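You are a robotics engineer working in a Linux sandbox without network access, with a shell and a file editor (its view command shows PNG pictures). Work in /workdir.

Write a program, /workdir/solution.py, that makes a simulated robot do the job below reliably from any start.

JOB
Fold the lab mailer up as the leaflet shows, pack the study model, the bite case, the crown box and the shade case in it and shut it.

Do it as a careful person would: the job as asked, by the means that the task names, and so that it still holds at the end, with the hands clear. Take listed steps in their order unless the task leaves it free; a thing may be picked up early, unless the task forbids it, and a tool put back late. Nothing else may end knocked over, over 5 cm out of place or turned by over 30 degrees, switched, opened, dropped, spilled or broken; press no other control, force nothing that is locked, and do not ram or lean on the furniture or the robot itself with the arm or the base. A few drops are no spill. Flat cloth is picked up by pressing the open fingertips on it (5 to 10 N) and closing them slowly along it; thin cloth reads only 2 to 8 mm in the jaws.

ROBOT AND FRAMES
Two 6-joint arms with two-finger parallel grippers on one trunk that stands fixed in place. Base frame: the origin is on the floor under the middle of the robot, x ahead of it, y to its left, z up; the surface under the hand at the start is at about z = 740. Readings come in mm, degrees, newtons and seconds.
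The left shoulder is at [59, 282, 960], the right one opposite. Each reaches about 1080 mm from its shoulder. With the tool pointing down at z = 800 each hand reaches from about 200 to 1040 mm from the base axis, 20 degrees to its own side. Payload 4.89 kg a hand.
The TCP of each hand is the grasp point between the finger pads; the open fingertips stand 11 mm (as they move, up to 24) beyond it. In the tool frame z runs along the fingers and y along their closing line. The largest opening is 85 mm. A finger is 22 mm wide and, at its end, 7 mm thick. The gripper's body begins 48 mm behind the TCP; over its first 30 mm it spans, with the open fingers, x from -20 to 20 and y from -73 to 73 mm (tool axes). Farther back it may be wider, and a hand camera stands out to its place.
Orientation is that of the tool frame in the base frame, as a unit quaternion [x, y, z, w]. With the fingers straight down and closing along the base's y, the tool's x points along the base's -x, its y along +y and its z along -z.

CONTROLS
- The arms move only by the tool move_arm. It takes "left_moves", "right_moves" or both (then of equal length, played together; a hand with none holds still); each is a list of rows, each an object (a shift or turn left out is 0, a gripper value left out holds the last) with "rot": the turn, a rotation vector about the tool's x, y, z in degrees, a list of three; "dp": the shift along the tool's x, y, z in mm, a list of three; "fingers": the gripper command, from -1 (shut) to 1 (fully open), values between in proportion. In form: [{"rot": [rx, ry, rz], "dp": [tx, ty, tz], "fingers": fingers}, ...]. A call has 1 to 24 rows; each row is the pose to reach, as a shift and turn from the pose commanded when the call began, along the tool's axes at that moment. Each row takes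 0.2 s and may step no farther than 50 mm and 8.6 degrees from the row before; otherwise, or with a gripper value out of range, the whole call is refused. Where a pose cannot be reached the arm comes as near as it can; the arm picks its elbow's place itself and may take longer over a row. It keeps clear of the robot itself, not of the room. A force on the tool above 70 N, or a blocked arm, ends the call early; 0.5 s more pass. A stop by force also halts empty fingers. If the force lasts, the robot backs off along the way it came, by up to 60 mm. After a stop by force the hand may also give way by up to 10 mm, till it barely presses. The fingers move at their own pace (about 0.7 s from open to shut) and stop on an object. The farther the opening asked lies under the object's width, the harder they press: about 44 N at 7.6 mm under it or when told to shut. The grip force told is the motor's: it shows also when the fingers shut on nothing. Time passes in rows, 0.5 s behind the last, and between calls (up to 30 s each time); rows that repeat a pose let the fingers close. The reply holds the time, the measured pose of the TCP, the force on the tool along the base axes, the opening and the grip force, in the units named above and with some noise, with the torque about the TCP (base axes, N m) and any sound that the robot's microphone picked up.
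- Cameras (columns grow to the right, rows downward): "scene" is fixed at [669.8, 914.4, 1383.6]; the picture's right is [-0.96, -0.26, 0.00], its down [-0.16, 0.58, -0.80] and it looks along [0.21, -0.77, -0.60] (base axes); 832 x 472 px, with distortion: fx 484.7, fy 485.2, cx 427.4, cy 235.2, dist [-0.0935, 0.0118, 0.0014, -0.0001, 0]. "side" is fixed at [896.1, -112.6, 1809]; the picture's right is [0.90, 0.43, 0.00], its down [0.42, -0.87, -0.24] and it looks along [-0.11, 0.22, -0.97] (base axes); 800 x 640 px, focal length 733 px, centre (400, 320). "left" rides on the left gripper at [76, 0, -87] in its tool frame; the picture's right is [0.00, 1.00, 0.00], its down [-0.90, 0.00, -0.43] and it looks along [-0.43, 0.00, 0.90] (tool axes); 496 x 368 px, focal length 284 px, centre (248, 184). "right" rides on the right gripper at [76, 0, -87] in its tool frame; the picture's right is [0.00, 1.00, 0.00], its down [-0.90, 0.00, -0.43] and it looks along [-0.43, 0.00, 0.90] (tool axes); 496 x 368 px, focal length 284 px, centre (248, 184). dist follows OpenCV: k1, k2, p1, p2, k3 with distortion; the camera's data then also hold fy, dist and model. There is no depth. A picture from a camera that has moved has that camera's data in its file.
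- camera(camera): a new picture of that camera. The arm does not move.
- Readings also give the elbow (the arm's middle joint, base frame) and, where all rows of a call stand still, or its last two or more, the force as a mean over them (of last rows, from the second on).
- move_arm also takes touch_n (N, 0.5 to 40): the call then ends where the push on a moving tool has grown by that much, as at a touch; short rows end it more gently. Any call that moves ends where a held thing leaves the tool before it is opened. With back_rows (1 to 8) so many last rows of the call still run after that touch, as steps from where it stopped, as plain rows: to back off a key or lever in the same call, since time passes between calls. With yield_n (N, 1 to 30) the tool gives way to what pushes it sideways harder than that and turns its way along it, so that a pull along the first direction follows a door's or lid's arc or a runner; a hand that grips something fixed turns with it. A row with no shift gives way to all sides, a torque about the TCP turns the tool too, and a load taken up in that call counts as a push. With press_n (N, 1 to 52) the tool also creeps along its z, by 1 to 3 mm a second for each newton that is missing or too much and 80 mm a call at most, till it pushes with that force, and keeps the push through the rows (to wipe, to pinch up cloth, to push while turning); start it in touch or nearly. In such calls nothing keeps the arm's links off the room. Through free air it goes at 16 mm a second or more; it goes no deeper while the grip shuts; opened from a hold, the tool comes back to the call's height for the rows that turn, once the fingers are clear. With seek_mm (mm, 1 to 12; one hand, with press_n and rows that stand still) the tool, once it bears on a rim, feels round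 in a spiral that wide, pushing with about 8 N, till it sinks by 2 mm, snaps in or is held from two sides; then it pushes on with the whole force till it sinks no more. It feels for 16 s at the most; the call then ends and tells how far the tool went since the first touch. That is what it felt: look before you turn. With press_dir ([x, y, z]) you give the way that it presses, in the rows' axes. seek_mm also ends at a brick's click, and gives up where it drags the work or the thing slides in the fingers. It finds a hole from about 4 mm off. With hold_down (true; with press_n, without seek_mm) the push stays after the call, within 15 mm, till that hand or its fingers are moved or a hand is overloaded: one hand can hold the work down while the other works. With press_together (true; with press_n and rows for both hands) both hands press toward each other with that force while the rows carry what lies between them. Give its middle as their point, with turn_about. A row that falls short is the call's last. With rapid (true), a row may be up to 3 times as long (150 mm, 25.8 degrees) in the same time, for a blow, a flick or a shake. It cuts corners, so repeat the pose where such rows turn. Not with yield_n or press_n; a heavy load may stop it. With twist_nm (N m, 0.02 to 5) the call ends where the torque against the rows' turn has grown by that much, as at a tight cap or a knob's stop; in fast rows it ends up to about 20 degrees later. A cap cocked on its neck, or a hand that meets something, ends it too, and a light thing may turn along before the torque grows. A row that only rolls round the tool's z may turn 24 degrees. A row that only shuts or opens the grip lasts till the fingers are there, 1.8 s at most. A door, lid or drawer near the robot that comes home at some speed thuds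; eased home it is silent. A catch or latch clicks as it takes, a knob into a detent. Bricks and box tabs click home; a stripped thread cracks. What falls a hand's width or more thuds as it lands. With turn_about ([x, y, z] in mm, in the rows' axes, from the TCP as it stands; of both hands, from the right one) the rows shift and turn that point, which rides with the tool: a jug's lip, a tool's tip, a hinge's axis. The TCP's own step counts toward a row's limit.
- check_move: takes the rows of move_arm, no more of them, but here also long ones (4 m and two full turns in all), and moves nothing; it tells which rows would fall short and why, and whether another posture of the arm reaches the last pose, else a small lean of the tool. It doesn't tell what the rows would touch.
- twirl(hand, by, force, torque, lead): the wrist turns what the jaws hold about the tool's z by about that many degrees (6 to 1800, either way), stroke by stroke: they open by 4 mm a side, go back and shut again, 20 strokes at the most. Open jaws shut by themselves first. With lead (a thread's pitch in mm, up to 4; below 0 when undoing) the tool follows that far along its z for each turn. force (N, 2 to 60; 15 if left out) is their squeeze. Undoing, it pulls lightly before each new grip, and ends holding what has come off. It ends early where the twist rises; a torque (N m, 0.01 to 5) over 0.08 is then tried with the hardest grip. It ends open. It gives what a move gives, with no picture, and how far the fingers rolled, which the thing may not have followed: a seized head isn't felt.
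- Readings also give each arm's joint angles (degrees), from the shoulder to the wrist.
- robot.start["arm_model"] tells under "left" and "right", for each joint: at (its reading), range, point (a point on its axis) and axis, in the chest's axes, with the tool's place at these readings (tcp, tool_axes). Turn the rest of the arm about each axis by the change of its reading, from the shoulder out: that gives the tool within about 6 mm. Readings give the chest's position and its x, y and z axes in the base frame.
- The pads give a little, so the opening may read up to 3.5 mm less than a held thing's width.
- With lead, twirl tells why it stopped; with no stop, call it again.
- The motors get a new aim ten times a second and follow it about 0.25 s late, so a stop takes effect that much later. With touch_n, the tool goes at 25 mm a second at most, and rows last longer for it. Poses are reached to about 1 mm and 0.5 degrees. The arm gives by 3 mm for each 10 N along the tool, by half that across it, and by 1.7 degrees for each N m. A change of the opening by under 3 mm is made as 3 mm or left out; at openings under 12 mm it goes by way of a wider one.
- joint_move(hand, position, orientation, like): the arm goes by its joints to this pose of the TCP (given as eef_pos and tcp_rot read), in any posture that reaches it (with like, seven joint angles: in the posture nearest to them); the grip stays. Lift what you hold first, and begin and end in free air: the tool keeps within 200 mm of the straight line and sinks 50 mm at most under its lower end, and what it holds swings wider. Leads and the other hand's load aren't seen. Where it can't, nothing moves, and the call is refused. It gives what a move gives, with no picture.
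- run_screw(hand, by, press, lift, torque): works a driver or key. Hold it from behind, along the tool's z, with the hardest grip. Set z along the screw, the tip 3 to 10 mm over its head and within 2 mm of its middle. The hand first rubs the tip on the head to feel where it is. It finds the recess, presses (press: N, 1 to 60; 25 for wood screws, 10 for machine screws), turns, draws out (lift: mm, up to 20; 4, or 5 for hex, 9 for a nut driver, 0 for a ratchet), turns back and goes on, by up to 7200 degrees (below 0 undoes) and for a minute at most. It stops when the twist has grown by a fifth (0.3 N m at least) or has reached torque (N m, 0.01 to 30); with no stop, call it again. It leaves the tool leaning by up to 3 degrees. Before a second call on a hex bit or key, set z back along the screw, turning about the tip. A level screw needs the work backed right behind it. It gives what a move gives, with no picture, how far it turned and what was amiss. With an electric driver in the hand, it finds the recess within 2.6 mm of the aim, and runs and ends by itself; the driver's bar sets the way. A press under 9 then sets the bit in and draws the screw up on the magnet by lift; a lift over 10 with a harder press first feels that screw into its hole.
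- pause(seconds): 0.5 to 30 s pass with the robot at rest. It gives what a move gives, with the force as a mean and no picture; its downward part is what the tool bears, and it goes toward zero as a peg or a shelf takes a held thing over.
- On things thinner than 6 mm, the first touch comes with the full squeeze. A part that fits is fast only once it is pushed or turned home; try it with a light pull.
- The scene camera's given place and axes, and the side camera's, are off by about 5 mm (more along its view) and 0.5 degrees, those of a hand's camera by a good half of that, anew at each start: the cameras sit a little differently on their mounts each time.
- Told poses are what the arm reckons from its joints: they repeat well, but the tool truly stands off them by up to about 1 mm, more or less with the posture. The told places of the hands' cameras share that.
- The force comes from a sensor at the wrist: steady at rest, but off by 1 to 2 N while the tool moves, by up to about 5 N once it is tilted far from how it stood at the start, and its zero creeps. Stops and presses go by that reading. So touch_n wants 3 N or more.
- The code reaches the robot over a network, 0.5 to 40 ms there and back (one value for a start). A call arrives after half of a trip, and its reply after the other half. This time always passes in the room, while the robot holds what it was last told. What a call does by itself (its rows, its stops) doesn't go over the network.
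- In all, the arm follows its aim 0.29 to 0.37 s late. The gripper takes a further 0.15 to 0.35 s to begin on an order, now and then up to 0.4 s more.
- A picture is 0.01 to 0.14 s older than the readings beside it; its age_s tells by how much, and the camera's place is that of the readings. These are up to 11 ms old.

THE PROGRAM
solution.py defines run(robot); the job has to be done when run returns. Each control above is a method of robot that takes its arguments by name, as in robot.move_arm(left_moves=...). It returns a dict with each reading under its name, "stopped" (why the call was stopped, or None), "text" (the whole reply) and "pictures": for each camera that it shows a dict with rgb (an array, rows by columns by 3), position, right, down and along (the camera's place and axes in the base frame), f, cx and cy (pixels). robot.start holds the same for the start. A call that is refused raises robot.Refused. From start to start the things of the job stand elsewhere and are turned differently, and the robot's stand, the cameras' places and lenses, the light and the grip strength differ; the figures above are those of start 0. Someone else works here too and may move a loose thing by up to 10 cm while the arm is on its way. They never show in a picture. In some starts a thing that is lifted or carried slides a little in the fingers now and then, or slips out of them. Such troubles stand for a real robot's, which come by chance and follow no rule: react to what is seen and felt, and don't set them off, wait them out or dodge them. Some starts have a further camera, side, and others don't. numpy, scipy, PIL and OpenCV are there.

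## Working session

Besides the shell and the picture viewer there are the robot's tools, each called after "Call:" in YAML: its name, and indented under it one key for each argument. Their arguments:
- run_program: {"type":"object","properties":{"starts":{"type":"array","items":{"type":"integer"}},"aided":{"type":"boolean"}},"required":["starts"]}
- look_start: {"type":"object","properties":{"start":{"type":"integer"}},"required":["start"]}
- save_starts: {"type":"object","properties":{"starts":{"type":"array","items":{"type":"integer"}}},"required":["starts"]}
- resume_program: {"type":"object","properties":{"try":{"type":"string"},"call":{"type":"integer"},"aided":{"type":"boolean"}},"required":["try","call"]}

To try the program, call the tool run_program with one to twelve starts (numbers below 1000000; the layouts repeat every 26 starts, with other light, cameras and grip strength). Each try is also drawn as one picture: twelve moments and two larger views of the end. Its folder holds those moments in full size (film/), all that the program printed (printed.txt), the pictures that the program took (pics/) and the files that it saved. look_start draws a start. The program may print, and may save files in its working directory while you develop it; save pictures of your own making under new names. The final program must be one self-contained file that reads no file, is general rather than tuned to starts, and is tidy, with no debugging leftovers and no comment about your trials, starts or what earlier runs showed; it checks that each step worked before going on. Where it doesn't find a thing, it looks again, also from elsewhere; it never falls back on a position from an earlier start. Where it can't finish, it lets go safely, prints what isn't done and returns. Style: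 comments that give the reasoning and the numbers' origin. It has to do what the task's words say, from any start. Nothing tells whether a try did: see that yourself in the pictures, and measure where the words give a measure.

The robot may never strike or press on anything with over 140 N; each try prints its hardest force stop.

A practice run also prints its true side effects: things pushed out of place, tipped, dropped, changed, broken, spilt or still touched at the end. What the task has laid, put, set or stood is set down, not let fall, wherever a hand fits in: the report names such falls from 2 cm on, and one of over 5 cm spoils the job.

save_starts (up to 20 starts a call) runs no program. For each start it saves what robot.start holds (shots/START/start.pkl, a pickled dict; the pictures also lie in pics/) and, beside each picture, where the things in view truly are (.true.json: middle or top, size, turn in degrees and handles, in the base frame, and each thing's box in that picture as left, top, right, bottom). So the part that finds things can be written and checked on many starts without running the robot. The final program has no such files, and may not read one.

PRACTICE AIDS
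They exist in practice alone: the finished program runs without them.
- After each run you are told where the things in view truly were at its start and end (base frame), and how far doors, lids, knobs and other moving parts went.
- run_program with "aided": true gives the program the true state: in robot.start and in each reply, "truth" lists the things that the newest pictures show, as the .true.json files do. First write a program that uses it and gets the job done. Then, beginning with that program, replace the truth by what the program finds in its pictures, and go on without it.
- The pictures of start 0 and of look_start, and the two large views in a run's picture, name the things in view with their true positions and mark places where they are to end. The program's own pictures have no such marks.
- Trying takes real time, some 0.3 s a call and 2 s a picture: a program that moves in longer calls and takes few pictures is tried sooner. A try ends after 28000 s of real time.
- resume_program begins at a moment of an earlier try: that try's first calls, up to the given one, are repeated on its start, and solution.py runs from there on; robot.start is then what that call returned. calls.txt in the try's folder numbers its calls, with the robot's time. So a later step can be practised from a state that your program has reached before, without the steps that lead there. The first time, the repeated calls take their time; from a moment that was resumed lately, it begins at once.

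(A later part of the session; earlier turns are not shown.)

```bash
cd /workdir && cat src/a_geo.py src/c_rig.py
```

```text
import re

import cv2
import numpy as np
from scipy.spatial.transform import Rotation

X, Y, UP = np.eye(3)
HANDS = ("left", "right")
TABLE = 740.0


class Trouble(Exception):
    """A step has not worked."""


# ------------------------------------------------------------------ geometry

def cos(a):
    return np.cos(np.radians(a))


def sin(a):
    return np.sin(np.radians(a))


def unit(v):
    v = np.asarray(v, float)
    return v / np.linalg.norm(v, axis=-1, keepdims=True)


def wrap(a, period=360):
    return (a + period / 2) % period - period / 2


def span(a, b, step):
    return np.linspace(a, b, int(np.ceil(abs(b - a) / step)) + 1)


def turn(axis, a):
    return cv2.Rodrigues(np.radians(a) * np.asarray(axis, float))[0]


def pose(p, R=np.eye(3)):
    T = np.eye(4)
    T[:3, :3], T[:3, 3] = R, p
    return T


def shift(T, d):
    return pose(T[:3, 3] + d, T[:3, :3])


def apply(T, points):
    return np.asarray(points, float) @ T[:3, :3].T + T[:3, 3]


def lying(p, z=TABLE):
    """The frame of a thing that lies at p = (x, y, yaw)."""
    return pose([p[0], p[1], z], turn(UP, p[2]))


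def axes(z, x):
    """The orientation with this z axis whose x axis is nearest to x."""
    z = unit(z)
    x = unit(x - z * (np.asarray(x) @ z))
    return np.stack([x, np.cross(z, x), z], 1)


def apart(A, B):
    """Distance and angle between two poses."""
    angle = Rotation.from_matrix(A[:3, :3].T @ B[:3, :3]).magnitude()
    return np.array([np.linalg.norm(A[:3, 3] - B[:3, 3]), np.degrees(angle)])


def between(A, B, t):
    r = Rotation.from_matrix(A[:3, :3].T @ B[:3, :3]).as_rotvec(degrees=True)
    return pose(A[:3, 3] * (1 - t) + B[:3, 3] * t, A[:3, :3] @ turn(r, t))


def sides(polygon):
    polygon = np.asarray(polygon, float)
    return zip(polygon, np.roll(polygon, -1, 0))


def dots(a, b, step):
    """Points about a step apart on the line from a to b, clear of its ends."""
    n = max(1, round(np.linalg.norm(b - a) / step))
    return a + (b - a) * (np.arange(n)[:, None] + 0.5) / n


def reach(opening):
    """How far the fingertips stand beyond the TCP: they swing on links of 57.5 mm."""
    return np.sqrt(57.5 ** 2 - (opening / 2 - 5.8) ** 2) - 33.2


# ---------------------------------------------------------------- the mailer
# Box frame: origin on the table under the middle of the base, x along the base, the front wall at
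# -y, the lid at +y. Side -1 is the left hand's. The measures are those of the flat blank, taken
# from pictures of it. A crease counts 0 degrees when flat and 90 when shut.

HALF_CARD = 1.4
SIDE = {-1: "left", 1: "right"}


def cut_blank():
    """Panels as name: (parent, point on the crease, axis of the crease, convex outline)."""
    def rect(x0, x1, y0, y1):
        return np.array([(x0, y0), (x1, y0), (x1, y1), (x0, y1)])

    tuck = [(82.8, 227), (82.8, 262), (79, 273.5), (71, 280.5), (60, 282.7)]
    ear = np.array([(95, 60), (143.5, 60), (147.7, 64.5), (147.7, 100), (122.5, 114), (95, 116)])
    wing = np.array([(87, 120.5), (99.5, 123), (109.5, 129), (120, 139), (130, 152), (139.5, 168),
                     (139.5, 203.4), (87, 221.4)])
    panels = {
        "base": (None, (0, 0), X, rect(-98.3, 98.3, -56.5, 56.5)),
        "front wall": ("base", (0, -56.5), -X, rect(-95, 95, -117.7, -56.5)),
        "back wall": ("base", (0, 56.5), X, rect(-95, 95, 56.5, 117.4)),
        "lid": ("back wall", (0, 117.4), X, rect(-87, 87, 117.4, 227)),
        "tuck flap": ("lid", (0, 227), X, np.array(tuck + [(-x, y) for x, y in tuck[::-1]])),
    }
    for s, side in SIDE.items():
        for name, parent, x, outline in (
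                ("front ear", "front wall", 95, ear * (1, -1)),
                ("back ear", "back wall", 95, ear),
                ("lid wing", "lid", 87, wing),
                ("outer wall", "base", 98.3, rect(98.3, 159.3, -58.2, 58.2)),
                ("wall top", f"{side} outer wall", 159.3, rect(159.3, 166.1, -54, 54)),
                ("inner wall", f"{side} wall top", 166.1,
                 np.array([(166.1, -54), (226, -51), (226, 51), (166.1, 54)]))):
            panels[f"{side} {name}"] = (parent, (s * x, 0), -s * Y, outline * (s, 1))
    return panels


PANELS = cut_blank()
NUMBER = {name: i for i, name in enumerate(PANELS)}
FLAT = dict.fromkeys([*PANELS, "x", "y", "yaw"], 0.0)


def inside(outline, points):
    side = np.array([(points - a) @ ((b - a)[::-1] * (1, -1)) for a, b in sides(outline)])
    return (side > 0).all(0) | (side < 0).all(0)


def rim_marks():
    """Marks along all panels' sides: the panel, the place, the outward normal, and the crease that
    runs there (-1 on a cut edge)."""
    marks = []
    for i, (name, (_, _, _, outline)) in enumerate(PANELS.items()):
        for a, b in sides(outline):
            normal = unit([b[1] - a[1], a[0] - b[0], 0])
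            normal *= np.sign(normal[:2] @ (a - outline.mean(0)))
            crease = -1
            for j, (other, (parent, point, axis, _)) in enumerate(PANELS.items()):
                if parent and name in (other, parent) and np.allclose(np.subtract([a, b], point) @ axis[1::-1], 0):
                    crease = j
            # The thumb notch takes the middle of the front wall's rim.
            marks += [(i, (*p, 0), normal, crease) for p in dots(a, b, 5) if name != "front wall" or abs(p[0]) > 12]
    return [np.array(column) for column in zip(*marks)]


RIM_PANEL, RIM_PLACE, RIM_NORMAL, RIM_CREASE = rim_marks()


def panel_frames(state):
    """Where each panel stands; state holds x, y, yaw and the creases' angles by panel name."""
    frames = {None: lying([state["x"], state["y"], state["yaw"]], TABLE + HALF_CARD)}
    for name, (parent, point, axis, _) in PANELS.items():
        R, p = turn(axis, state[name]), np.array([*point, 0])
        frames[name] = frames[parent] @ pose(p - R @ p, R)
    return np.array([frames[name] for name in PANELS])


def behind_card(frames, eye, points):
    """Which points a panel hides from the eye."""
    hidden = np.zeros(len(points), bool)
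    for T, (_, _, _, outline) in zip(frames, PANELS.values()):
        e, q = (eye - T[:3, 3]) @ T[:3, :3], (points - T[:3, 3]) @ T[:3, :3]
        through = np.flatnonzero(q[:, 2] * np.sign(e[2]) < -HALF_CARD - 0.3)
        hit = e[:2] + (q[through, :2] - e[:2]) * (e[2] / (e[2] - q[through, 2:]))
        hidden[through] |= inside(outline, hit)
    return hidden


# ------------------------------------------------------------------ the things

def case_shape(length, width, height):
    """Points round a case: corners of 7 mm radius, the edges of lid and bottom eased by 2 mm."""
    return np.array([((length / 2 - 7) * np.sign(cos(a)) + r * cos(a), (width / 2 - 7) * np.sign(sin(a)) + r * sin(a), z)
                     for a in np.arange(0.1, 360, 22.47) for r, z in ((5, 0), (7, 3), (7, height - 3), (5, height))])


def model_shape():
    """Points round the study model's lit parts: the top of its D-shaped plinth, and the teeth."""
    half = [(29 * cos(a) ** 0.92, 12 - 38 * sin(a), 12) for a in range(0, 90, 12)]
    half += [(22 + 7 * cos(a), 19 + 7 * sin(a), 12) for a in range(0, 91, 30)]
    half += [(24, 14, 24), (24, 7, 24), (20, -4, 24), (13, -14, 24), (5, -19, 24)]
    return np.array([(s * x, y, z) for x, y, z in half for s in (1, -1)])


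class Thing:
    """size: length, width and height. colour: hue, and the range of its saturation. period: the
    turn after which it looks the same. spot: its place in the box.

    The jaws close along its length, grip_y from its middle, on faces that are face_top high, with
    the fingertips' lowest corner at tip. In the box the wrist leans to the front by lean, so that
    the hand clears the upright lid, and toward the middle by tilt, so that it clears the side wall.
    """

    def __init__(self, size, colour, period, spot, grip, slant, shape=None):
        self.size, self.colour, self.period, self.spot = size, colour, period, spot
        (self.grip_y, self.face_top, self.tip), (self.lean, self.tilt) = grip, slant
        self.shape = case_shape(*size) if shape is None else shape


# The wide things go to the back first, the narrow ones in front of them.
THINGS = {
    "study model": Thing((58, 52, 26), (49, 0.25, 0.31), 360, (-37, 21), (11, 13, 3.5), (18, 11), model_shape()),
    "bite case": Thing((56, 44, 24), (270, 0.17, 0.5), 180, (39, 25), (0, 24, 8), (20, 8)),
    "shade case": Thing((56, 26, 18), (28, 0.28, 0.8), 180, (-32, -26), (0, 18, 5), (6, 6)),
    "crown box": Thing((36, 36, 20), (127, 0.17, 0.5), 90, (39, -21), (0, 20, 6), (6, 5)),
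}


# -------------------------------------------------------------------- moving

DOWN = axes(-UP, -X)
# The upright axes of the arms' first joints, as x + iy.
SHOULDERS = {"left": 60 + 420j, "right": 60 - 420j}


def tip(p, R, point=(0, 0, reach(0))):
    """The tool pose that puts a point of the tool (the shut fingertips, unless told) at p."""
    return pose(np.asarray(p, float) - R @ point, R)


def spread(p, R, opening):
    """The waypoint at which the open fingertips stand on either side of p."""
    return tip(p, R, (0, 0, reach(opening))), opening


def viewpoint(target, distance, yaw=0, pitch=0, off_axis=17):
    """The tool pose from which the camera sees the target off_axis from the fingers' direction.

    17 degrees is the middle of the part of the picture that the fingers leave free.
    """
    R = turn(UP, yaw) @ turn(-Y, pitch) @ DOWN
    return tip(target, R, (76 - distance * sin(off_axis), 0, distance * cos(off_axis) - 87))


def within_reach(hand, T):
    """T, drawn toward the shoulder as far as the arm's length demands."""
    wrist = apply(T, (0, 0, -250))
    out = complex(*wrist[:2]) - SHOULDERS[hand]
    excess = abs(out) - np.interp(wrist[2], [1020, 1150, 1250, 1350], [905, 885, 858, 812])
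    back = -out / abs(out) * max(0, excess)
    return shift(T, (back.real, back.imag, 0))


class Rig:
    """The two arms. Poses are given in self.frame; a waypoint is a pose, an opening, or a pair of both."""

    def __init__(self, robot):
        self.robot, self.reading = robot, robot.start
        self.frame = np.eye(4)
        self.aim = {hand: self.measured(hand) for hand in HANDS}
        self.opening = {hand: self.width(hand) for hand in HANDS}
        self.cameras = {hand: Camera() for hand in HANDS}
        self.pressing = set()
        self.clicks = 0

    def measured(self, hand):
        return pose(self.reading[hand + "_eef_pos"], Rotation.from_quat(self.reading[hand + "_tcp_rot"]).as_matrix())

    def width(self, hand):
        return self.reading[hand + "_grip_width"]

    def holds(self, hand):
        return self.reading[hand + "_grasp_force"] > 8 and self.width(hand) > 1.5

    def at(self, hand):
        return np.linalg.inv(self.frame) @ self.aim[hand]

    def rows(self, hand, path):
        """A path as rows of move_arm. An opening is sent only once, as each new order may reopen the jaws."""
        start, rows = np.linalg.inv(self.aim[hand]), []
        for T, opening in path:
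            step = start @ T
            rows.append({"dp": step[:3, 3].tolist(),
                         "rot": Rotation.from_matrix(step[:3, :3]).as_rotvec(degrees=True).tolist()})
            if abs(opening - self.opening[hand]) > 0.01:
                rows[-1]["fingers"] = float(np.clip(opening / 42.5 - 1, -1, 1))
            self.aim[hand], self.opening[hand] = T, opening
        return rows

    def play(self, paths, **options):
        """Runs paths of (pose in the base frame, opening), one pair a row. Tells whether a touch ended them."""
        while all(paths.values()):
            moves = {hand + "_moves": self.rows(hand, path[:24]) for hand, path in paths.items()}
            self.reading = self.robot.move_arm(**moves, **options)
            text, why, done = self.reading["text"], self.reading["stopped"] or "", 24
            self.clicks += len(re.findall(r"heard:.*click", text))
            if why or "out of reach" in text or "press_n" in options:
                self.aim.update({hand: self.measured(hand) for hand in paths})
            if "out of reach" in text:
                raise Trouble("a pose is out of the arm's reach")
            if "as much as was asked" in why:
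                return True
            if "left the tool" in why:
                # Card leaves the jaws by design, and a lost thing shows in the grip force afterward.
                # The arm runs two rows behind; the rest goes on from there, with its openings sent anew.
                done = max(1, int(re.search(r"row (\d+)", why)[1]) - 2)
                self.opening.update({hand: -1 for hand, path in paths.items() if path[done:]})
            elif why:
                raise Trouble(f"the arm {why}")
            paths = {hand: path[done:] for hand, path in paths.items()}
        return False

    def go(self, ways, step=40, hold=0, **options):
        """Takes each hand through its waypoints, by at most step mm and 8 degrees a row; hold rows follow at rest."""
        for hand in self.pressing & set(ways):
            # Under a press the arm has given by up to 15 mm, so its aim lies that much lower than it stands.
            self.pressing.remove(hand)
            self.play({hand: [(shift(self.aim[hand], z * UP), self.opening[hand]) for z in (6, 12, 18, 22, 22, 22)]})
            self.aim[hand] = self.measured(hand)
        ways = {hand: way if isinstance(way, list) else [way] for hand, way in ways.items()}
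        paths, last = {hand: [] for hand in ways}, {hand: (self.aim[hand], self.opening[hand]) for hand in ways}
        for k in range(max(map(len, ways.values()))):
            ahead = {hand: self.complete(way[min(k, len(way) - 1)], *last[hand]) for hand, way in ways.items()}
            n = int(max(max(apart(last[hand][0], ahead[hand][0]) / (step, 8)) for hand in ways) - 1e-6) + 1
            for hand, (T, opening) in ahead.items():
                paths[hand] += [(between(last[hand][0], T, (i + 1) / n), opening) for i in range(n)]
            last = ahead
        return self.play({hand: path + [last[hand]] * hold for hand, path in paths.items()}, **options)

    def complete(self, waypoint, T, opening):
        if isinstance(waypoint, tuple):
            return self.frame @ waypoint[0], waypoint[1]
        return (T, waypoint) if np.isscalar(waypoint) else (self.frame @ waypoint, opening)

    def feel(self, ways, step=5):
        """Goes slowly where nothing should be in the way, and stops if something is."""
        if self.go(ways, step, touch_n=8):
            raise Trouble("a finger met something on its way down")

    def press(self, hand, force, stay=True):
        """Presses straight down; with stay, until that hand is moved again."""
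        if stay:
            self.pressing.add(hand)
        self.play({hand: [(self.aim[hand], self.opening[hand])] * 4}, press_n=force, hold_down=stay,
                  press_dir=(-UP @ self.aim[hand][:3, :3]).tolist())

    def wait(self, seconds):
        self.reading = self.robot.pause(seconds=seconds)

    def picture(self, hand):
        shot = self.robot.camera(camera=hand)["pictures"][hand]
        return Picture(shot, self.cameras[hand], self.measured(hand), self.width(hand))

    def look(self, hand, T):
        """A picture with open fingers from a pose in the base frame."""
        self.go({hand: (np.linalg.inv(self.frame) @ within_reach(hand, T), 85)}, hold=2)
        self.aim[hand] = self.measured(hand)
        return self.picture(hand)
```

```bash
cd /workdir && cat src/d_slide.py src/e_fold.py
```

```text
# ------------------------------------------------- bringing the blank to the edge
# Nothing gets under flat card on a bare top, so the blank is folded where it hangs over the table's
# front edge. A finger that presses on it slips, as the table grips it just as well; so two shut
# fingertips stand on the table in opposite nooks of its outline and carry it between them.

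# Where a fingertip, 13 by 22 mm at the card's height, touches both rims of a nook.
NOOKS = {"front": (147.7 + 7, -58.2 - 11), "back": (147.7 + 7, 58.2 + 11), "tuck": (82.8 + 6.5, 227 + 11)}
# Pairs of (nook, side) for the left and the right hand.
CAGES = [(("front", s), (other, -s))[::k] for other in ("back", "tuck") for s in SIDE for k in (1, -1)]
# This pair only pushes toward the robot, but it stays on the table to the last and squares the blank up.
PUSHER = (("back", -1), ("back", 1))


def nook(name, s, play=0):
    x, y = NOOKS[name]
    return np.array([s * (x + play), y + np.sign(y) * play, 0])


def placed(places, points):
    """Points of the blank (n x 2) when it lies at the places (... x 3), as x + iy."""
    return places[..., :1] + 1j * places[..., 1:2] + np.exp(1j * np.radians(places[..., 2:])) * (points[:, :2] @ (1, 1j))


def plan_route(start, goal, edge, tray):
    """A way for the blank in up to three legs, as a list of (places, cage)."""
    rim = RIM_PLACE[RIM_CREASE < 0][::7]
    tips = np.array([nook(*corner, 3) for cage in CAGES for corner in cage])
    shoulders = np.array(list(SHOULDERS.values()))

    def over(excess):
        return np.maximum(excess, 0)

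    def off_tray(z):
        z = (z - complex(*tray[:2])) * np.exp(-1j * np.radians(tray[2]))
        return np.maximum(abs(z.real) - tray[3], abs(z.imag) - tray[4])

    def rate(routes):
        """Each route's cost, and its best cage for each leg."""
        places = routes[:, :-1, None] + np.diff(routes, axis=1)[:, :, None] * np.linspace(0, 1, 9)[:, None]
        card = placed(places, rim)
        way = abs(np.diff(card, axis=2))
        # The blank goes a short way, keeps off the tray and the back of the table, where other
        # things stand, and has its weight (58 mm behind the base's middle) well on the top.
        cost = 0.1 * way.sum(2).max(-1).sum(1) + 20 * over(margin - off_tray(card).min((1, 2, 3)))
        cost += 0.1 * (way * over(card.real[:, :, 1:] - edge - 400)).sum((1, 2)).max(-1)
        cost += 20 * over(edge + 45 - placed(places, 58 * Y[None]).real.min((1, 2, 3)))
        cost += 2 * over(edge - 100 - card.real.min((1, 2, 3)))
        # The fingertips stay within reach, off the tray and clear of the other arm, and one that
        # has left the top doesn't run back against its edge.
        finger = placed(places, tips).reshape(*places.shape[:3], -1, 2)
        arm, other = finger - shoulders, finger[..., ::-1] - shoulders
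        gap = abs(other - np.clip((other / arm).real, 0, 1) * arm)
        bad = over(abs(arm) - 890) + over(210 - gap) + over(35 - off_tray(finger)) + over(finger.real - edge - 390)
        back = over(np.diff(finger.real, axis=2)) * (finger.real[:, :, :-1] < edge + 18)
        leg = 10 * (bad.max(2) + back.sum(2)).sum(-1)
        change = 60 * (1 - np.eye(len(CAGES)))
        total = leg[:, 0, :, None, None] + leg[:, 1, None, :, None] + leg[:, 2, None, None] + change[..., None] + change
        choice = np.unravel_index(total.reshape(len(routes), -1).argmin(1), total.shape[1:])
        return cost + total.min((1, 2, 3)), np.transpose(choice)

    # The two places on the way are found by a random search that narrows round the best routes.
    margin = min(25, off_tray(placed(start, rim)).min())
    random, best = np.random.default_rng(0), np.linspace(start, goal, 4)[None]
    for i in range(30):
        trials = best[random.integers(len(best), size=250)]
        trials[:, 1:3] += random.normal(size=(250, 2, 3)) * (70, 70, 35) * 0.88 ** i
        routes = np.concatenate([best, trials])
        cost, cages = rate(routes)
        best = routes[np.argsort(cost)[:20]]
    cages = cages[cost.argmin()]
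    cuts = [0, *np.flatnonzero(np.diff(cages)) + 1, 3]
    return [(best[0, i:j + 1], CAGES[cages[i]]) for i, j in zip(cuts, cuts[1:])]


def carry_blank(rig, places, cage, is_there):
    """Takes the blank through the places, if is_there() confirms it with the fingers over the nooks."""
    rig.frame = np.eye(4)
    middle = lying((places[0] + places[-1]) / 2)
    # Each camera faces its own shoulder, so that the wrists keep within their range.
    turns = [axes(-UP, Y * np.sign(apply(np.linalg.inv(middle), (SHOULDERS[hand].real, SHOULDERS[hand].imag, 0))[1]
                                   - nook(*corner)[1])) for hand, corner in zip(HANDS, cage)]

    def both(*steps):
        return {hand: [(lying(place) @ tip(nook(*corner, play) + z * UP, R), 0) for place, play, z in steps]
                for hand, corner, R in zip(HANDS, cage, turns)}

    # A fingertip that floats rides up on the card; aimed 1.5 mm into the table it bears on it with 3 N.
    low, play = -1.5, 0 if cage == PUSHER else 1.5
    rig.go(both((places[0], 9, 70)), hold=2)
    if not is_there():
        return False
    rig.go(both((places[0], 9, 12)))
    rig.go(both((places[0], 9, low)), step=4, hold=2)
    rig.go(both((places[0], play, low)), step=4)
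    for a, b in zip(places, places[1:]):
        rig.go(both(*[(p, play, low) for p in np.linspace(a, b, int(abs(b - a)[2] / 3) + 2)[1:]]), step=10)
    rig.go(both((places[-1], play, low), (places[-1], play + 4, 0), (places[-1], play + 4, 60)), step=20)
    return True


def drag_box(rig, box, goal):
    """Pinches the front wall, beside its notch, and slides the box to another place."""
    grip = panel_frames(box)[NUMBER["front wall"]] @ tip((45, -96, 0), axes(Y, X))
    moved = lying(goal) @ np.linalg.inv(lying(place_of(box))) @ grip
    rig.frame = np.eye(4)
    rig.go({"right": [(shift(grip, 90 * UP), 36), shift(grip, 25 * UP)]})
    rig.feel({"right": grip})
    rig.go({"right": 0}, hold=2)
    if has_wall := rig.holds("right"):
        rig.go({"right": moved}, step=12, hold=1)
    rig.go({"right": 36}, hold=1)
    rig.go({"right": shift(rig.at("right"), 50 * UP)})
    return has_wall


# ------------------------------------------------------------------- folding
# All of this is in the box frame. A crease springs back to 0.6 of the angle it was held at for a
# while (0.53 after a brief fold), so each panel is taken far past the place where it is to stand.

# Corners of the shut fingers, seen from their tips: 22 by 9 mm at the end, with a thicker backing
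# from 6.5 mm on and the links from 38 mm on.
FINGERS = np.array([(i * x, j * y, -back) for back in range(46) for i in (1, -1) for j in (1, -1)
                    for x, y in ((11, 4.4), (7.5, np.interp(back, [0, 6.5, 8.5], [4.4, 10, 12])), (17, 13))
                    if x < 17 or back >= 38])


def hands(s):
    """The hand on side s, and the other."""
    return SIDE[s], SIDE[-s]


def from_side(s, pitch, lean=0):
    """Fingers that come from side s and point down by pitch; lean swings the wrist to the front."""
    return turn(X, lean) @ axes([-s * cos(pitch), 0, -sin(pitch)], -Y)


def from_front(pitch, yaw):
    """Fingers that come from the front and the right, with the camera hanging below the table's edge."""
    return turn(UP, yaw) @ axes([0, cos(pitch), -sin(pitch)], -UP)


def from_above(s, lean=0, tilt=0):
    """Fingers that point down and close along y; the wrist leans to the front and tilts to side s."""
    return turn(X, lean) @ axes([-s * sin(tilt), 0, -cos(tilt)], s * X)


def swing(a, flat, toward):
    """For a panel turned by a from the direction flat toward another: the way along it, and its outer normal."""
    return cos(a) * flat + sin(a) * toward, sin(a) * flat - cos(a) * toward


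def ride(point, normal, outward, depth, R):
    """The shut fingers' pose when they just touch a panel's face with their tips over a point of it.

    The panel ends depth beyond that point in the direction outward, so only that much of them counts.
    """
    corners = FINGERS @ R.T
    corners = corners[corners @ outward <= depth]
    return tip(point + normal * (HALF_CARD - (corners @ normal).min()), R)


def standing(x, y, z, R):
    """The shut fingers' pose with their tips over (x, y) and their lowest corner at z."""
    return tip([x, y, z - (FINGERS @ R[2]).min()], R)


def hold_base(rig, hand, x, y, R):
    """Holds the base down with 35 N, of which friction makes more than any crease's push."""
    T = standing(x, y, 5.5, R)
    rig.go({hand: [(shift(T, (114 - T[2, 3]) * UP), 0), shift(T, 15 * UP), T]})
    rig.press(hand, 35)


def fold_back_wall(rig, edge):
    """The right hand tips the blank over the table's edge (at y = edge), so that the left gets under the lid."""
    def seesaw(a):
        return tip([25, edge - 85 * cos(a), 3 - 85 * sin(a)], from_front(29, 22), (11, 0, 24))

    def behind(a):
        # The finger starts far out, where the lever is long, and comes in to the wall itself for the over-fold.
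        along, normal = swing(a, Y, UP)
        point = [np.interp(a, [85, 115], [-66, -48]), 56.5, HALF_CARD] + along * np.interp(a, [20, 85, 115, 132], [188, 182, 80, 56])
        R = from_side(-1, np.interp(a, [30, 80], [37, 55]), np.interp(a, [40, 80, 115, 135], [0, -22, -10, 0]))
        return ride(point, normal, -X, 16.5, R)

    under = tip([-66, 244, 7], from_side(-1, 37))
    rig.go({"left": [(shift(under, [-45, 0, 70]), 0), shift(under, -45 * X)],
            "right": [(shift(seesaw(0), 60 * UP), 0), shift(seesaw(0), 4 * UP)]})
    rig.go({"right": [seesaw(a) for a in span(0, 12, 2)]}, hold=2)
    rig.go({"left": under}, step=15)
    rig.go({"right": [seesaw(a) for a in span(12, -6, 3)]})
    # The holder lies low and rolled to one side, to let the wall and the lid pass over it.
    holder = standing(-40, -1, 5.5, from_front(29, 22) @ turn(UP, 30))
    rig.go({"right": [shift(holder, [0, -30, 30]), shift(holder, 12 * UP), holder]}, step=20)
    rig.press("right", 35)
    rig.go({"left": [behind(a) for a in [*span(14, 70, 6), *span(75, 146, 5)]]}, hold=2)
    rig.wait(15)
    rig.go({"left": [behind(a) for a in span(146, 70, 10)] + [shift(behind(70), -60 * X)]})


def fold_front_wall(rig):
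    def behind(a):
        along, normal = swing(a, -Y, UP)
        R = from_front(np.interp(a, [70, 135], [28, 45]), np.interp(a, [0, 40], [28, 25]))
        return ride([-24, -56.5, HALF_CARD] + 48 * along, normal, along, 13, R)

    before = shift(behind(-5), [18, -26, 0])
    rig.go({"left": (tip([-126, -80, 170], from_side(-1, 55)), 0), "right": (shift(before, 70 * UP), 0)})
    hold_base(rig, "left", 14, 12, from_side(-1, 44))
    rig.go({"right": shift(before, 25 * UP)})
    rig.feel({"right": [before, behind(-5)]})
    rig.go({"right": [behind(a) for a in span(-5, 149, 7)]}, hold=2)
    rig.wait(15)
    rig.go({"right": [behind(a) for a in span(149, 70, 12)] + [shift(behind(70), [0, -30, 40])]})


def fold_ear(rig, s, t):
    """Folds the ear on side s of the back (t = 1) or front (t = -1) wall right over, against the wall's inside."""
    upward, outside = swing(85, t * Y, UP)

    def behind(a):
        along, normal = swing(a, s * X, -outside)
        r = np.interp(a, [60, 90, 130], [42, 38, 42])
        lean = np.interp(a, [0, 90, 170], [-15, 12, 26] if t > 0 else [15, 0, -24])
        R = from_side(s, np.interp(a, [40, 100, 170], [47, 56, 72]), lean)
        T = ride([s * 95, t * 56.5, HALF_CARD] + r * along + 13 * upward, normal, along, 53.5 - r, R)
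        return shift(T, UP * max(0, standing(0, 0, 7, R)[2, 3] - T[2, 3]))

    hand, start = SIDE[s], shift(behind(0), t * 26 * Y)
    rig.go({hand: [shift(start, [s * 45, 0, 45]), shift(start, [s * 28, 0, 8]), start]})
    rig.go({hand: [behind(a) for a in [*span(0, 90, 9), *span(98, 168 if t > 0 else 163, 8)]]}, hold=3)
    rig.wait(2)
    rig.go({hand: [behind(a) for a in span(160, 70, 14)] + [shift(behind(70), [s * 40, 0, 50])]})


def fold_ears(rig, s):
    near, far = hands(s)
    rig.go({near: (tip([s * 190, -60, 130], from_side(s, 55)), 0), far: (tip([-s * 60, -20, 110], from_side(-s, 88, 10)), 0)})
    hold_base(rig, far, -s * 35, 5, from_side(-s, 82, 10))
    fold_ear(rig, s, 1)
    fold_ear(rig, s, -1)


def raise_walls(rig, s, start):
    """Folding the ears lets the walls sag, and the side wall only rolls over ears that stand nearly
    square. Open fingertips in the dip between the two ears' rims press both walls upright again."""
    def on_ears(a, height, slack):
        along, normal = swing(a, Y, UP)
        _, y, z = [0, 56.5, HALF_CARD] + 48.3 * along - 44 * normal
        return spread([s * 99, 0, z + height], from_above(s, 5, 12), 2 * y - 3 + slack)

    hand = SIDE[s]
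    rig.go({hand: [shift(rig.at(hand), 40 * UP), on_ears(start, 40, 4), on_ears(start, 6, 4)]})
    rig.go({hand: on_ears(start, -2, 4)}, step=4, hold=1)
    rig.go({hand: [on_ears(a, np.interp(a, [70, 90], [-2, -3]), np.interp(a, [70, 90], [4, -2])) for a in span(start, 90, 2)]}, hold=3)
    rig.go({hand: on_ears(90, 50, 0)})


def roll_side(rig, s, box):
    """Stands a side wall up, rolls its inner half over the ears and presses it down until its tabs click."""
    near, far = hands(s)

    def under(a):
        # The finger starts at the front, where the flap hangs over the table's edge.
        along, normal = swing(a, s * X, UP)
        r = np.interp(a, [25, 90], [114, 106])
        R = turn(UP, np.interp(a, [5, 40], [-s * 12, 0])) @ from_side(s, np.interp(a, [20, 90], [35, 25]), np.interp(a, [30, 90], [0, 9]))
        return ride([s * 98.3, np.interp(a, [15, 70], [-44, 0]), HALF_CARD] + r * along, normal, along, 127 - r, R)

    def one_jaw(which, point, pitch, opening):
        """The waypoint with the tip of the inner (which = 1) or outer (-1) finger at (x, z) = point."""
        return tip([s * point[0], 0, point[1]], from_side(s, pitch, 9), (0, which * s * opening / 2, reach(opening))), opening

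    def over(b):
        along, normal = swing(b, UP, -X)
        return one_jaw(1, ([98.3, 0, 62.4] + 45 * along + 3 * normal)[::2], np.interp(b, [0, 60], [25, 48]), 52)

    def astride(z, opening, t=1):
        """The outer finger stays behind the outer wall. At t = 1 the hand leans so far that its palm meets the roll's top."""
        return spread([s * (100.5 - max(opening, 11) / 2), 42 * t, z], from_side(s, 90, 9 + 30 * t), opening)

    if box[f"{SIDE[s]} outer wall"] > 20:
        raise Trouble("the side wall stands half rolled")
    rig.go({near: (tip([s * 190, -60, 130], from_side(s, 55)), 0), far: (tip([-s * 60, 0, 110], from_side(-s, 88, 14)), 0)})
    # The holder stands between the working hand's room and the far side's ears, or its roll.
    is_first = box[f"{SIDE[-s]} outer wall"] < 45
    hold_base(rig, far, -s * (37 if is_first else 33), 20, from_side(-s, 83, 14))
    if is_first:
        raise_walls(rig, s, min(70, box["back wall"] - 2, box["front wall"] - 2))
    beside = shift(under(-4), s * 35 * X)
    rig.go({near: [(shift(beside, 90 * UP), 0), shift(beside, 25 * UP)]})
    rig.feel({near: [beside, under(-4)]})
    rig.go({near: [under(a) for a in span(-4, 94, 6)]})
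    # The jaws open without letting the wall go: the inner finger then bends the flap in, while the
    # outer one comes down behind the outer wall.
    rig.go({near: [one_jaw(1, (100, 107.4), 25, opening) for opening in span(4, 52, 8)]}, hold=2)
    rig.go({near: [over(b) for b in span(0, 60, 7)]})
    rig.go({near: [one_jaw(-1, (100.5, 48), pitch, 52) for pitch in span(50, 90, 6)]})
    rig.go({near: [one_jaw(-1, (100.5, 48 - 18 * t), 90, 52 - 16 * t) for t in span(0, 1, 0.25)]}, step=6)
    rig.go({near: [astride(30 - 11 * t, 36 - 8 * t, t) for t in span(0, 1, 0.2)]})
    clicks = rig.clicks
    for _ in range(3):
        rig.go({near: [astride(19 + 12 * t, 28 - 26 * t) for t in np.linspace(0, 1, 7)]}, hold=3)
        rig.go({near: astride(17, 6)}, step=6)
        rig.press(near, 42, stay=False)
        rig.go({near: astride(25, 6)}, step=6)
        if rig.clicks > clicks:
            break
        rig.go({near: astride(19, 28)}, hold=2)
    # A roll that has not caught would jam in half-open jaws.
    rig.go({near: 60}, hold=1)
    rig.go({near: shift(rig.at(near), 70 * UP)})
    if rig.clicks == clicks:
        raise Trouble("the side wall's tabs have not caught")


LID_CREASE, LID = np.array([0, 56.5, 62.3]), 109.6


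def on_lid(a, along):
    """A point on the outside of the lid when it has shut by a."""
    way, normal = swing(a, UP, -Y)
    return LID_CREASE + along * way + HALF_CARD * normal


def on_tuck(a, t, along):
    """A point on the outside of the tuck flap, which is bent by t."""
    way, normal = swing(a + t, UP, -Y)
    return LID_CREASE + LID * swing(a, UP, -Y)[0] + along * way + HALF_CARD * normal


def fold_wing(rig, s):
    """Sweeps a wing in with the back finger of the open jaws and pinches it flat on the lid. Returns the way out."""
    def front_jaw(x, y, opening):
        return spread([s * x, y + opening / 2, 128], from_above(s, 0, 76), opening)

    def behind(a):
        r = np.interp(a, [60, 120], [38, 42])
        return front_jaw(87 + r * cos(a) + HALF_CARD * sin(a), 56.5 - r * sin(a) + np.interp(a, [0, 50, 90, 120], [13.4, 6, 2, -1]), 54)

    hand = SIDE[s]
    rig.go({hand: [front_jaw(200, -30, 54), front_jaw(200, 85, 54), front_jaw(125, 85, 54)]})
    rig.go({hand: [behind(a) for a in span(-5, 124, 8)]})
    rig.go({hand: [front_jaw(62, 22 + 31 * t, 54 - 48 * t) for t in span(0, 1, 0.2)] + [0]}, hold=3)
    return [front_jaw(x, 22, 62) for x in (62, 120, 180)]


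def fold_lid_flaps(rig, box):
    """Wings and tuck flap. One hand always pinches the lid, since the box is too light to stand a push up there."""
    R = from_above(-1)

    def behind(t):
        return spread(on_tuck(0, t, 40) + [20, -25, 0], R, 50)

    y = 56.5 - 28 * sin(box["tuck flap"])
    rig.go({"left": [spread([-130, 0, 270], R, 70), spread([20, y, 270], R, 70)],
            "right": spread([200, -40, 170], from_above(1, 0, 50), 54)})
    rig.go({"left": [tip([20, y, 185], R), tip([20, 56.5, 160], R)]})
    rig.go({"left": 0}, hold=2)
    if not rig.holds("left"):
        raise Trouble("the lid is not between the fingers")
    right_out = fold_wing(rig, 1)
    rig.go({"left": 50}, hold=1)
    rig.go({"left": spread([20, 56.5, 212], R, 50)})
    rig.go({"left": [behind(t) for t in span(0, 108, 9)]}, hold=2)
    rig.go({"left": [behind(t) for t in span(108, 48, 20)]
            + [spread([20, -10, 260], R, 50), spread([-200, -30, 240], from_above(-1, 0, 40), 54)]})
    left_out = fold_wing(rig, -1)
    rig.wait(2)
    rig.go({"left": 62, "right": 62}, hold=2)
    rig.go({"left": left_out, "right": right_out})


def shut_lid(rig):
    """The right hand holds the box down by its side wall. The left bends the lid's crease once, then
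    spans lid and tuck flap, squeezes the flap in behind the front wall and presses the lid home."""
    def on_roll(x, z):
        return tip([x, -14, z], axes([-cos(19), 0, -sin(19)], UP), (-11, 0, reach(48))), 48

    def push(a):
        along, normal = swing(a, UP, -Y)
        return ride(LID_CREASE + 92 * along, normal, along, 19, from_above(-1))

    def span_both(a, t, on_flap, on_top, slack=0):
        """Front finger on the flap and back finger on the lid, each that far from the crease between them."""
        back = on_lid(a, LID - on_top)
        across = back - on_tuck(a, t, on_flap)
        opening = np.linalg.norm(across) + slack
        return spread(back - unit(across) * opening / 2, from_above(-1, np.degrees(np.arctan2(across[2], across[1]))), opening)

    def back_jaw(a):
        R = from_above(-1, np.interp(a, [68, 86], [18, 6]))
        return spread(on_lid(a, np.interp(a, [68, 86], [70, 80])) - 31 * R[:, 1] * np.sign(R[1, 1]), R, 62)

    rig.go({"right": [spread([175, 10, 150], from_side(1, 25), 48), on_roll(150, 110), on_roll(95.5, 85), on_roll(95.5, 67)],
            "left": [spread([-180, 20, 260], from_above(-1, 0, 30), 0), spread([0, 90, 240], from_above(-1), 0)]})
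    rig.press("right", 25)
    rig.go({"left": [push(a) for a in span(-10, 62, 6)]}, hold=2)
    rig.go({"left": [push(a) for a in span(62, 26, 12)] + [spread([0, 0, 190], from_above(-1), 64)]})
    # The flap must be bent before the lid passes 55 degrees, or its end lands on the front wall.
    # It lags 12 degrees behind the fingertips, which are aimed further by as much.
    squeeze = [span_both(38 + 15 * k, 60 + 63 * k, 40, 16 + 20 * k) for k in span(0, 1, 0.1)]
    rig.go({"left": [(shift(squeeze[0][0], 25 * UP), squeeze[0][1]), squeeze[0]]}, step=12)
    rig.go({"left": squeeze}, hold=2)
    rig.go({"left": [span_both(a, 123, np.interp(a, [55, 68], [40, 28]), np.interp(a, [55, 65], [36, 40]))
                     for a in span(53, 68, 2)]}, hold=1)
    rig.go({"left": span_both(68, 123, 28, 40, 22)}, hold=1)
    rig.go({"left": [back_jaw(a) for a in span(70, 87, 3)]}, hold=1)
    rig.press("left", 12, stay=False)
    rig.wait(10)
    rig.go({"left": shift(rig.at("left"), 40 * UP)}, step=6)
    rig.go({"right": shift(rig.at("right"), [60, 0, 60]), "left": shift(rig.at("left"), [-100, 0, 100])})
```

```bash
cd /workdir && cat src/f_grip.py src/g_job.py dev/dbg.py
```

```text
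def grasp_for(thing, seen):
    """The thing's frame, turned so that its front faces the right shoulder, and the tool's pose in it."""
    home = SHOULDERS["right"] - complex(seen["x"], seen["y"])
    spin = max(range(0, 360, min(thing.period, 180)), key=lambda a: cos(seen["yaw"] + a - 90 - np.degrees(np.angle(home))))
    z = thing.tip + 11 * sin(thing.lean)
    y = thing.grip_y * cos(spin) + (thing.face_top - z) / 2 * np.tan(np.radians(thing.lean))
    grasp, _ = spread((0, y, z), turn(X, thing.lean) @ axes(-UP, -Y), thing.size[0])
    return lying(place_of(seen) + (0, 0, spin), seen["z"]), grasp


# ------------------------------------------------------------------- the job

# Middles of the table's patches that one picture covers, for whatever isn't where it was expected.
LOOKOUTS = {"left": [(770, 230), (770, 0), (770, 460)], "right": [(760, -170), (680, 40), (880, 0), (880, -330), (680, -380)]}


class Job:
    def __init__(self, robot):
        self.rig = Rig(robot)
        self.box = dict(FLAT, x=690, y=150)
        self.edge = self.tray = None
        self.packed = {}

    # ---- looking

    def clear(self):
        """Takes both hands up and out to the sides."""
        rig = self.rig
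        rig.frame = lying((min(self.box["x"], 690), self.box["y"], -90))
        low = {hand: shift(rig.at(hand), 70 * UP) for hand in HANDS if rig.at(hand)[2, 3] < 200}
        if low:
            rig.go(low)
        rig.go({SIDE[s]: tip([s * 230, -90, 230], from_side(s, 80)) for s in SIDE})

    def study_table(self):
        """Finds the blank, the table's edge and the tray, and learns from the blank how both cameras sit."""
        rig = self.rig
        for left, right in zip(LOOKOUTS["left"], LOOKOUTS["right"]):
            rig.frame = np.eye(4)
            rig.go({"right": viewpoint((*LOOKOUTS["right"][0], TABLE), 400)})
            pictures = [rig.look("left", viewpoint((*left, TABLE), 440)), rig.picture("right")]
            self.box = search_card(pictures, FLAT)
            middle = apply(lying(place_of(self.box)), (0, 50, 0))
            # Views with the wrist turned tell a camera's error from the blank's place.
            pictures += [rig.look("left", viewpoint(middle + offset, 360, yaw)) for offset, yaw in ((60 * Y, -70), (-40 * X, 60))]
            rig.go({"left": pose((600, 400, 960), DOWN)})
            pictures += [rig.look("right", viewpoint((x, y, TABLE), 360, yaw)) for x, y, yaw in ((780, 60, 90), (740, 40, -30))]
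            self.box = fit(CardView, pictures, self.box, dict(x=30, y=30, yaw=10), (12, 10, 8, 5, 3, 2, 2), calibrate=True)
            if min(score(CardView, [picture], self.box) for picture in pictures[2:]) > 0.6:
                break
            for camera in rig.cameras.values():
                camera.error[:] = 0
        else:
            raise Trouble("the flat mailer is nowhere to be seen")
        learn_white(pictures, self.box)
        for x, y in [*LOOKOUTS["right"], (None, None)]:
            self.edge, self.tray = find_edge(pictures), find_tray(pictures)
            if self.edge is not None and self.tray is not None:
                break
            if x is None:
                raise Trouble("the tray or the table's edge is nowhere to be seen")
            pictures.append(rig.look("right", viewpoint((x, y, TABLE), 400, 60)))

    def survey(self, worked=(), hand="left"):
        """Measures the mailer's place anew, and the creases named in worked. Returns the last picture."""
        state, pictures = self.box, []
        middle = apply(lying(place_of(state)), (0, 50 * (state["back wall"] < 20), 30))
        self.clear()
        for offset, distance, yaw, pitch in ((0, 380, 0, -8), (0, 390, 75 if hand == "right" else -75, 22), (60, 470, 0, 0), (-60, 470, 0, 0)):
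            picture = self.rig.look(hand, viewpoint(middle + offset * Y, distance, yaw, pitch))
            pictures.append(picture)
            # All pictures together measure best; the last alone, if the mailer has been moved meanwhile.
            for these, search in ((pictures, False), (pictures, True), ([picture], True)):
                found = measure_mailer(these, state, worked, search)
                if score(CardView, these, found) > 0.7:
                    self.box = found
                    return picture
        raise Trouble("the mailer is nowhere to be seen as it should be")

    # ---- folding

    def blank_is_there(self):
        return score(CardView, [self.rig.picture(hand) for hand in HANDS], self.box, 4) > 0.5

    def bring_to_edge(self):
        """Lays the blank with its front wall and 40 mm of its base over the edge, midway before the left arm's reach."""
        goal, legs = np.array([self.edge + 17, 260, -90]), []
        for _ in range(8):
            off = place_of(self.box) - goal
            off[2] = wrap(off[2])
            if (abs(off) < (3.5, 12, 2)).all():
                return
            if 155 * abs(sin(off[2])) - 2 < off[0] < 50 and (abs(off[1:]) < (25, 8)).all():
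                places, cage = [goal + off, goal], PUSHER
            else:
                if not legs or (abs(legs[0][0][0] - goal - off) > (15, 15, 6)).any():
                    legs = plan_route(goal + off, goal + (28, 0, 0), self.edge, self.tray)
                places, cage = legs.pop(0)
            self.clear()
            if carry_blank(self.rig, [goal + off, *places[1:]], cage, self.blank_is_there):
                self.box.update(zip(POSE, places[-1]))
            self.survey()
        raise Trouble("the blank would not come to the table's edge")

    def move_box(self, goal, leeway):
        """Slides the half-made box to goal unless it is there already."""
        for _ in range(3):
            if (abs(wrap(place_of(self.box) - goal)) < leeway).all():
                return
            self.clear()
            if drag_box(self.rig, self.box, goal):
                self.box.update(zip(POSE, goal))
            self.survey()
        raise Trouble("the box would not slide to its place")

    def fold(self, act, expected, least, prepare=None):
        """Does a folding step until the pictures show the creases in least at those angles or more.

        expected holds the angles that the step should leave.
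        """
        for _ in range(3):
            if prepare:
                prepare()
            self.clear()
            self.rig.frame = lying(place_of(self.box))
            try:
                act()
            except Trouble as trouble:
                print(f"Stopped a fold: {trouble}.")
                self.let_go()
                self.survey(least)
                continue
            self.box.update(expected)
            self.survey(least)
            if all(self.box[name] >= angle for name, angle in least.items()):
                return
        raise Trouble("the card does not stay folded")

    def at_edge(self):
        """The steps up to the side walls need the front of the card over the table's edge."""
        if self.box["back wall"] < 20:
            self.bring_to_edge()
        elif self.box["front wall"] > 60:
            self.move_box(np.array([self.edge + 17, 260, -90]), (7, 40, 3))

    def fold_walls(self):
        self.fold(lambda: fold_back_wall(self.rig, self.edge - self.box["x"]), {"back wall": 83}, {"back wall": 76}, self.at_edge)
        self.fold(lambda: fold_front_wall(self.rig), {"front wall": 84}, {"back wall": 70, "front wall": 76}, self.at_edge)

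    def fold_all_ears(self):
        for s in (1, -1):
            # An ear under 84 degrees stands in the side wall's way.
            ears = [f"{SIDE[s]} {wall} ear" for wall in ("back", "front")]
            self.fold(lambda: fold_ears(self.rig, s), dict.fromkeys(ears, 92),
                      {"back wall": 60, "front wall": 60, **dict.fromkeys(ears, 85)}, self.at_edge)

    def roll_sides(self):
        for s, side in SIDE.items():
            rolled = {f"{side} outer wall": 90, f"{side} wall top": 91, f"{side} inner wall": 88, "back wall": 89, "front wall": 89}
            self.fold(lambda: roll_side(self.rig, s, self.box), rolled,
                      {"back wall": 80, "front wall": 80, f"{side} outer wall": 85}, self.at_edge)

    def fold_flaps(self):
        wings = [f"{side} lid wing" for side in HANDS]
        self.fold(lambda: fold_lid_flaps(self.rig, self.box), {**dict.fromkeys(wings, 101), "tuck flap": 52},
                  {**dict.fromkeys(wings, 88), "tuck flap": 35})

    def shut(self):
        self.fold(lambda: shut_lid(self.rig), {"lid": 91, "left lid wing": 90, "right lid wing": 90, "tuck flap": 88}, {"lid": 87})

    # ---- packing

    def floor_under(self, seen):
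        for frame, half, height in ((place_of(self.box), (90, 56), 2 * HALF_CARD), (self.tray, self.tray[3:], 6)):
            if (abs(apply(np.linalg.inv(lying(frame)), (seen["x"], seen["y"], 0))[:2]) < half).all():
                return TABLE + height
        return TABLE

    def find(self, name):
        """Looks for a thing over the tray, in the box and then all over the table, and measures it from straight above."""
        for x, y in [self.tray[:2], place_of(self.box)[:2], *LOOKOUTS["right"]]:
            picture = self.rig.look("right", viewpoint((x, y, TABLE), 380))
            if (tray := find_tray([picture])) is not None:
                self.tray = tray
            quality, seen = search_thing([picture], name, TABLE + 4, box=self.box)
            if quality < 0.55:
                continue
            seen["z"] = self.floor_under(seen)
            outward = np.degrees(np.angle(complex(seen["x"], seen["y"]) - SHOULDERS["right"]))
            picture = self.rig.look("right", viewpoint((seen["x"], seen["y"], seen["z"]), 230, outward - 90, -8, 8))
            quality, seen = search_thing([picture], name, seen["z"], box=self.box)
            if quality > 0.55:
                return seen
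        raise Trouble(f"the {name} is nowhere to be seen")

    def pick(self, name):
        """Takes a thing by its ends. Returns the tool's pose in the thing's frame, or None if it has missed."""
        rig, thing = self.rig, THINGS[name]
        seen = self.find(name)
        frame, grasp = grasp_for(thing, seen)
        picture = rig.look("right", shift(frame @ grasp, 110 * UP))
        rig.frame = frame
        rig.go({"right": (shift(grasp, 45 * UP), thing.size[0] + 14)}, hold=2)
        picture = rig.picture("right")
        rig.go({"right": shift(grasp, 30 * UP)})
        rig.feel({"right": grasp})
        # 5 mm under the width makes 17 N: firm, yet no strain for a thin plastic case.
        rig.go({"right": thing.size[0] - 5}, hold=2)
        picture = rig.picture("right")
        rig.go({"right": shift(grasp, 40 * UP)}, step=15)
        return grasp if rig.holds("right") else None

    def put(self, name, grasp):
        rig, thing = self.rig, THINGS[name]
        x, y = thing.spot
        s = np.sign(x)
        # The thing tilts about its inner bottom edge, so that this edge lands first and it settles by a few mm.
        pivot, tilt = -s * thing.size[0] / 2 * X, turn(Y, -s * thing.tilt)
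        level = pose((0, 0, 2 * HALF_CARD)) @ grasp
        laid = pose((x, y, 2 * HALF_CARD) + pivot - tilt @ pivot, tilt) @ grasp
        rig.frame = lying(place_of(self.box))
        rig.go({"right": [shift(level, [190, -30, 45]), shift(level, [175, -30, 78]), shift(level, [0, -15, 78])]}, step=30, hold=2)
        picture = rig.picture("right")
        if not rig.holds("right"):
            return
        rig.go({"right": [shift(laid, [0, -10 - y, 78]), shift(laid, 60 * UP), shift(laid, 32 * UP)]}, step=30)
        rig.go({"right": shift(laid, 12 * UP)}, step=5, touch_n=4) or rig.go({"right": shift(laid, -3 * UP)}, step=2, touch_n=3)
        rig.go({"right": (shift(rig.at("right"), UP), thing.size[0] + 5)}, hold=2)
        out = rig.at("right") @ pose(-35 * UP)
        rig.go({"right": out}, step=10)
        rig.go({"right": shift(out, [0, -10, 60])})

    def pack(self, name):
        self.move_box(np.array([self.edge + 92, 175, -90]), (30, 30, 6))
        for _ in range(4):
            self.clear()
            grasp = self.pick(name)
            if grasp is not None:
                self.put(name, grasp)
            picture = self.survey(hand="right")
            quality, seen = search_thing([picture], name, TABLE + 2 * HALF_CARD, box=self.box)
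            if quality > 0.5 and self.floor_under(seen) == TABLE + 2 * HALF_CARD:
                self.packed[name] = seen
                return
        raise Trouble(f"the {name} would not go into the box")

    # ---- the whole

    def let_go(self):
        """Opens jaws that pinch card, and draws the low hands back along their fingers."""
        rig = self.rig
        rig.frame = np.eye(4)
        for hand in HANDS:
            if rig.holds(hand):
                rig.go({hand: min(85, rig.width(hand) + 50)}, hold=1)
            if rig.at(hand)[2, 3] < TABLE + 200:
                rig.go({hand: rig.at(hand) @ pose(-30 * UP)}, step=10)

    def steps(self):
        return [("find the mailer and the tray", self.study_table),
                ("fold up the back and front walls", self.fold_walls),
                ("fold in the ears", self.fold_all_ears),
                ("raise and roll the side walls", self.roll_sides),
                *[(f"pack the {name}", lambda name=name: self.pack(name)) for name in THINGS],
                ("fold the lid's wings and tuck flap", self.fold_flaps),
                ("shut the lid", self.shut)]


def run(robot):
    job = Job(robot)
    steps = job.steps()
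    try:
        while steps:
            steps[0][1]()
            steps.pop(0)
        job.clear()
        print("The mailer is folded, packed and shut.")
    except (Trouble, robot.Refused) as trouble:
        print(f"Giving up: {trouble}. Not done: {'; '.join(title for title, _ in steps)}.")
        try:
            job.let_go()
            job.clear()
        except (Trouble, robot.Refused) as trouble:
            print(f"The hands could not be cleared: {trouble}.")


# ---------------- development wrapper
import pickle, sys, traceback
np.set_printoptions(precision=1, suppress=True, linewidth=200)
TRUTH, LOG, NCALL, JOB = {}, [], [0], []
def _ab(n): return ''.join(w[0] for w in n.split()).upper() if ' ' in n else n
def tplace(n='lab mailer'):
    m = TRUTH.get(n)
    return None if m is None else np.array([*m['centre'][:2], m['yaw']], float)
def tline():
    if 'lab mailer' not in TRUTH: return ''
    return f"{tplace()} " + ' '.join(f"{_ab(n[11:])}={t['now']:.0f}" for n, t in sorted(TRUTH.items()) if abs(t.get('now', 0)) > 2.5)
class Spy:
    def __init__(s, robot): s.r = robot; s.Refused = robot.Refused; s.start = robot.start; s.take(robot.start); s.out = open('trace.txt', 'w')
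    def take(s, rep):
        t = rep.get('truth') or []
        for x in (t.get('things', t) if isinstance(t, dict) else t): TRUTH[x['name']] = x
    def __getattr__(s, name):
        def call(**k):
            NCALL[0] += 1; before = {n: tplace(n) for n in [*THINGS, 'lab mailer', 'yellow job tray']}
            rep = getattr(s.r, name)(**k); s.take(rep)
            f = sys._getframe(1)
            while f.f_code.co_name in ('play', 'go', 'feel', 'press', 'wait', 'picture', 'look', 'spy_picture'): f = f.f_back
            extra = [l[:160] for l in rep.get('text', '').split('\n') if l and not re.match(r'(time|left|right|chest|stopped|truth|taken)', l) or 'out of reach' in l]
            if rep.get('stopped') and 'as much as' not in rep['stopped']: extra.append(rep['stopped'][:130])
            if extra: print(f'  [{NCALL[0]}] {f.f_code.co_name}:{f.f_lineno}', extra)
            if 'left_force' in rep:
                print(f"[{NCALL[0]}] t={rep['time']:.0f} {f.f_code.co_name}:{f.f_lineno}", 'touch' if rep.get('stopped') else '', tline(), '| F', np.array(rep['left_force']), np.array(rep['right_force']), 'w', rep['left_grip_width'], rep['right_grip_width'], rep['right_grasp_force'],
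                      *[f"{_ab(n)}{np.array(TRUTH[n]['centre'])}/{TRUTH[n].get('tilt')}" for n in THINGS if before[n] is not None and f.f_code.co_name in ('pick', 'put', 'find') and abs(before[n] - tplace(n)).max() > .9], 'tcp', np.array(rep['right_eef_pos']), file=s.out, flush=True)
            s.t = rep.get('time', 0)
            return rep
        return call
def spy_picture(self, hand):
    shot = self.robot.camera(camera=hand)["pictures"][hand]; f = sys._getframe(1)
    while f.f_code.co_name in ('look', '<listcomp>'): f = f.f_back
    LOG.append(dict(tag=f.f_code.co_name, name=f.f_locals.get('name'), worked=list(f.f_locals.get('worked', ())), n=NCALL[0], hand=hand, shot={**shot, 'rgb': cv2.imencode('.png', shot['rgb'])[1]}, tool=self.measured(hand), w=self.width(hand), truth=dict(TRUTH), box=dict(JOB[0].box)))
    return Picture(shot, self.cameras[hand], self.measured(hand), self.width(hand))
Rig.picture = spy_picture
_init, _survey, _find, _steps, _run, _study, _there = Job.__init__, Job.survey, Job.find, Job.steps, run, Job.study_table, Job.blank_is_there
def init(s, robot): _init(s, robot); JOB.append(s)
def survey(s, worked=(), hand='left'):
    n = len(LOG); p = _survey(s, worked, hand); t = tplace()
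    print(f"[{NCALL[0]}] survey x{len(LOG) - n} q={score(CardView, [p], s.box):.2f}", place_of(s.box), 'err', '' if t is None else wrap(place_of(s.box) - t),
          ' '.join(f"{_ab(k)}={s.box[k]:.0f}/{TRUTH.get('lab mailer ' + k, {}).get('now', -1):.0f}" for k in worked))
    return p
def find(s, name):
    n = len(LOG); seen = _find(s, name); t = tplace(name)
    print(f"[{NCALL[0]}] find x{len(LOG) - n} {name}", place_of(seen), seen['z'], 'err', '' if t is None else wrap(place_of(seen) - t, THINGS[name].period))
    return seen
def study(s):
    _study(s); print('table', place_of(s.box), tplace(), 'edge', s.edge, 'tray', s.tray, *[c.error for c in s.rig.cameras.values()])
def there(s):
    r = _there(s)
    if not r: print(f'[{NCALL[0]}] blank not there', place_of(s.box), tplace())
    return r
Job.__init__, Job.survey, Job.find, Job.study_table, Job.blank_is_there = init, survey, find, study, there
def run(robot):
    try: _run(Spy(robot))
    except Exception: traceback.print_exc(file=sys.stdout)
    finally:
        j = JOB[0]; print('end', tline())
        pickle.dump(dict(log=LOG, cams={h: (c.error, c.white) for h, c in j.rig.cameras.items()}, edge=j.edge, tray=j.tray), open('log.pkl', 'wb'))
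```

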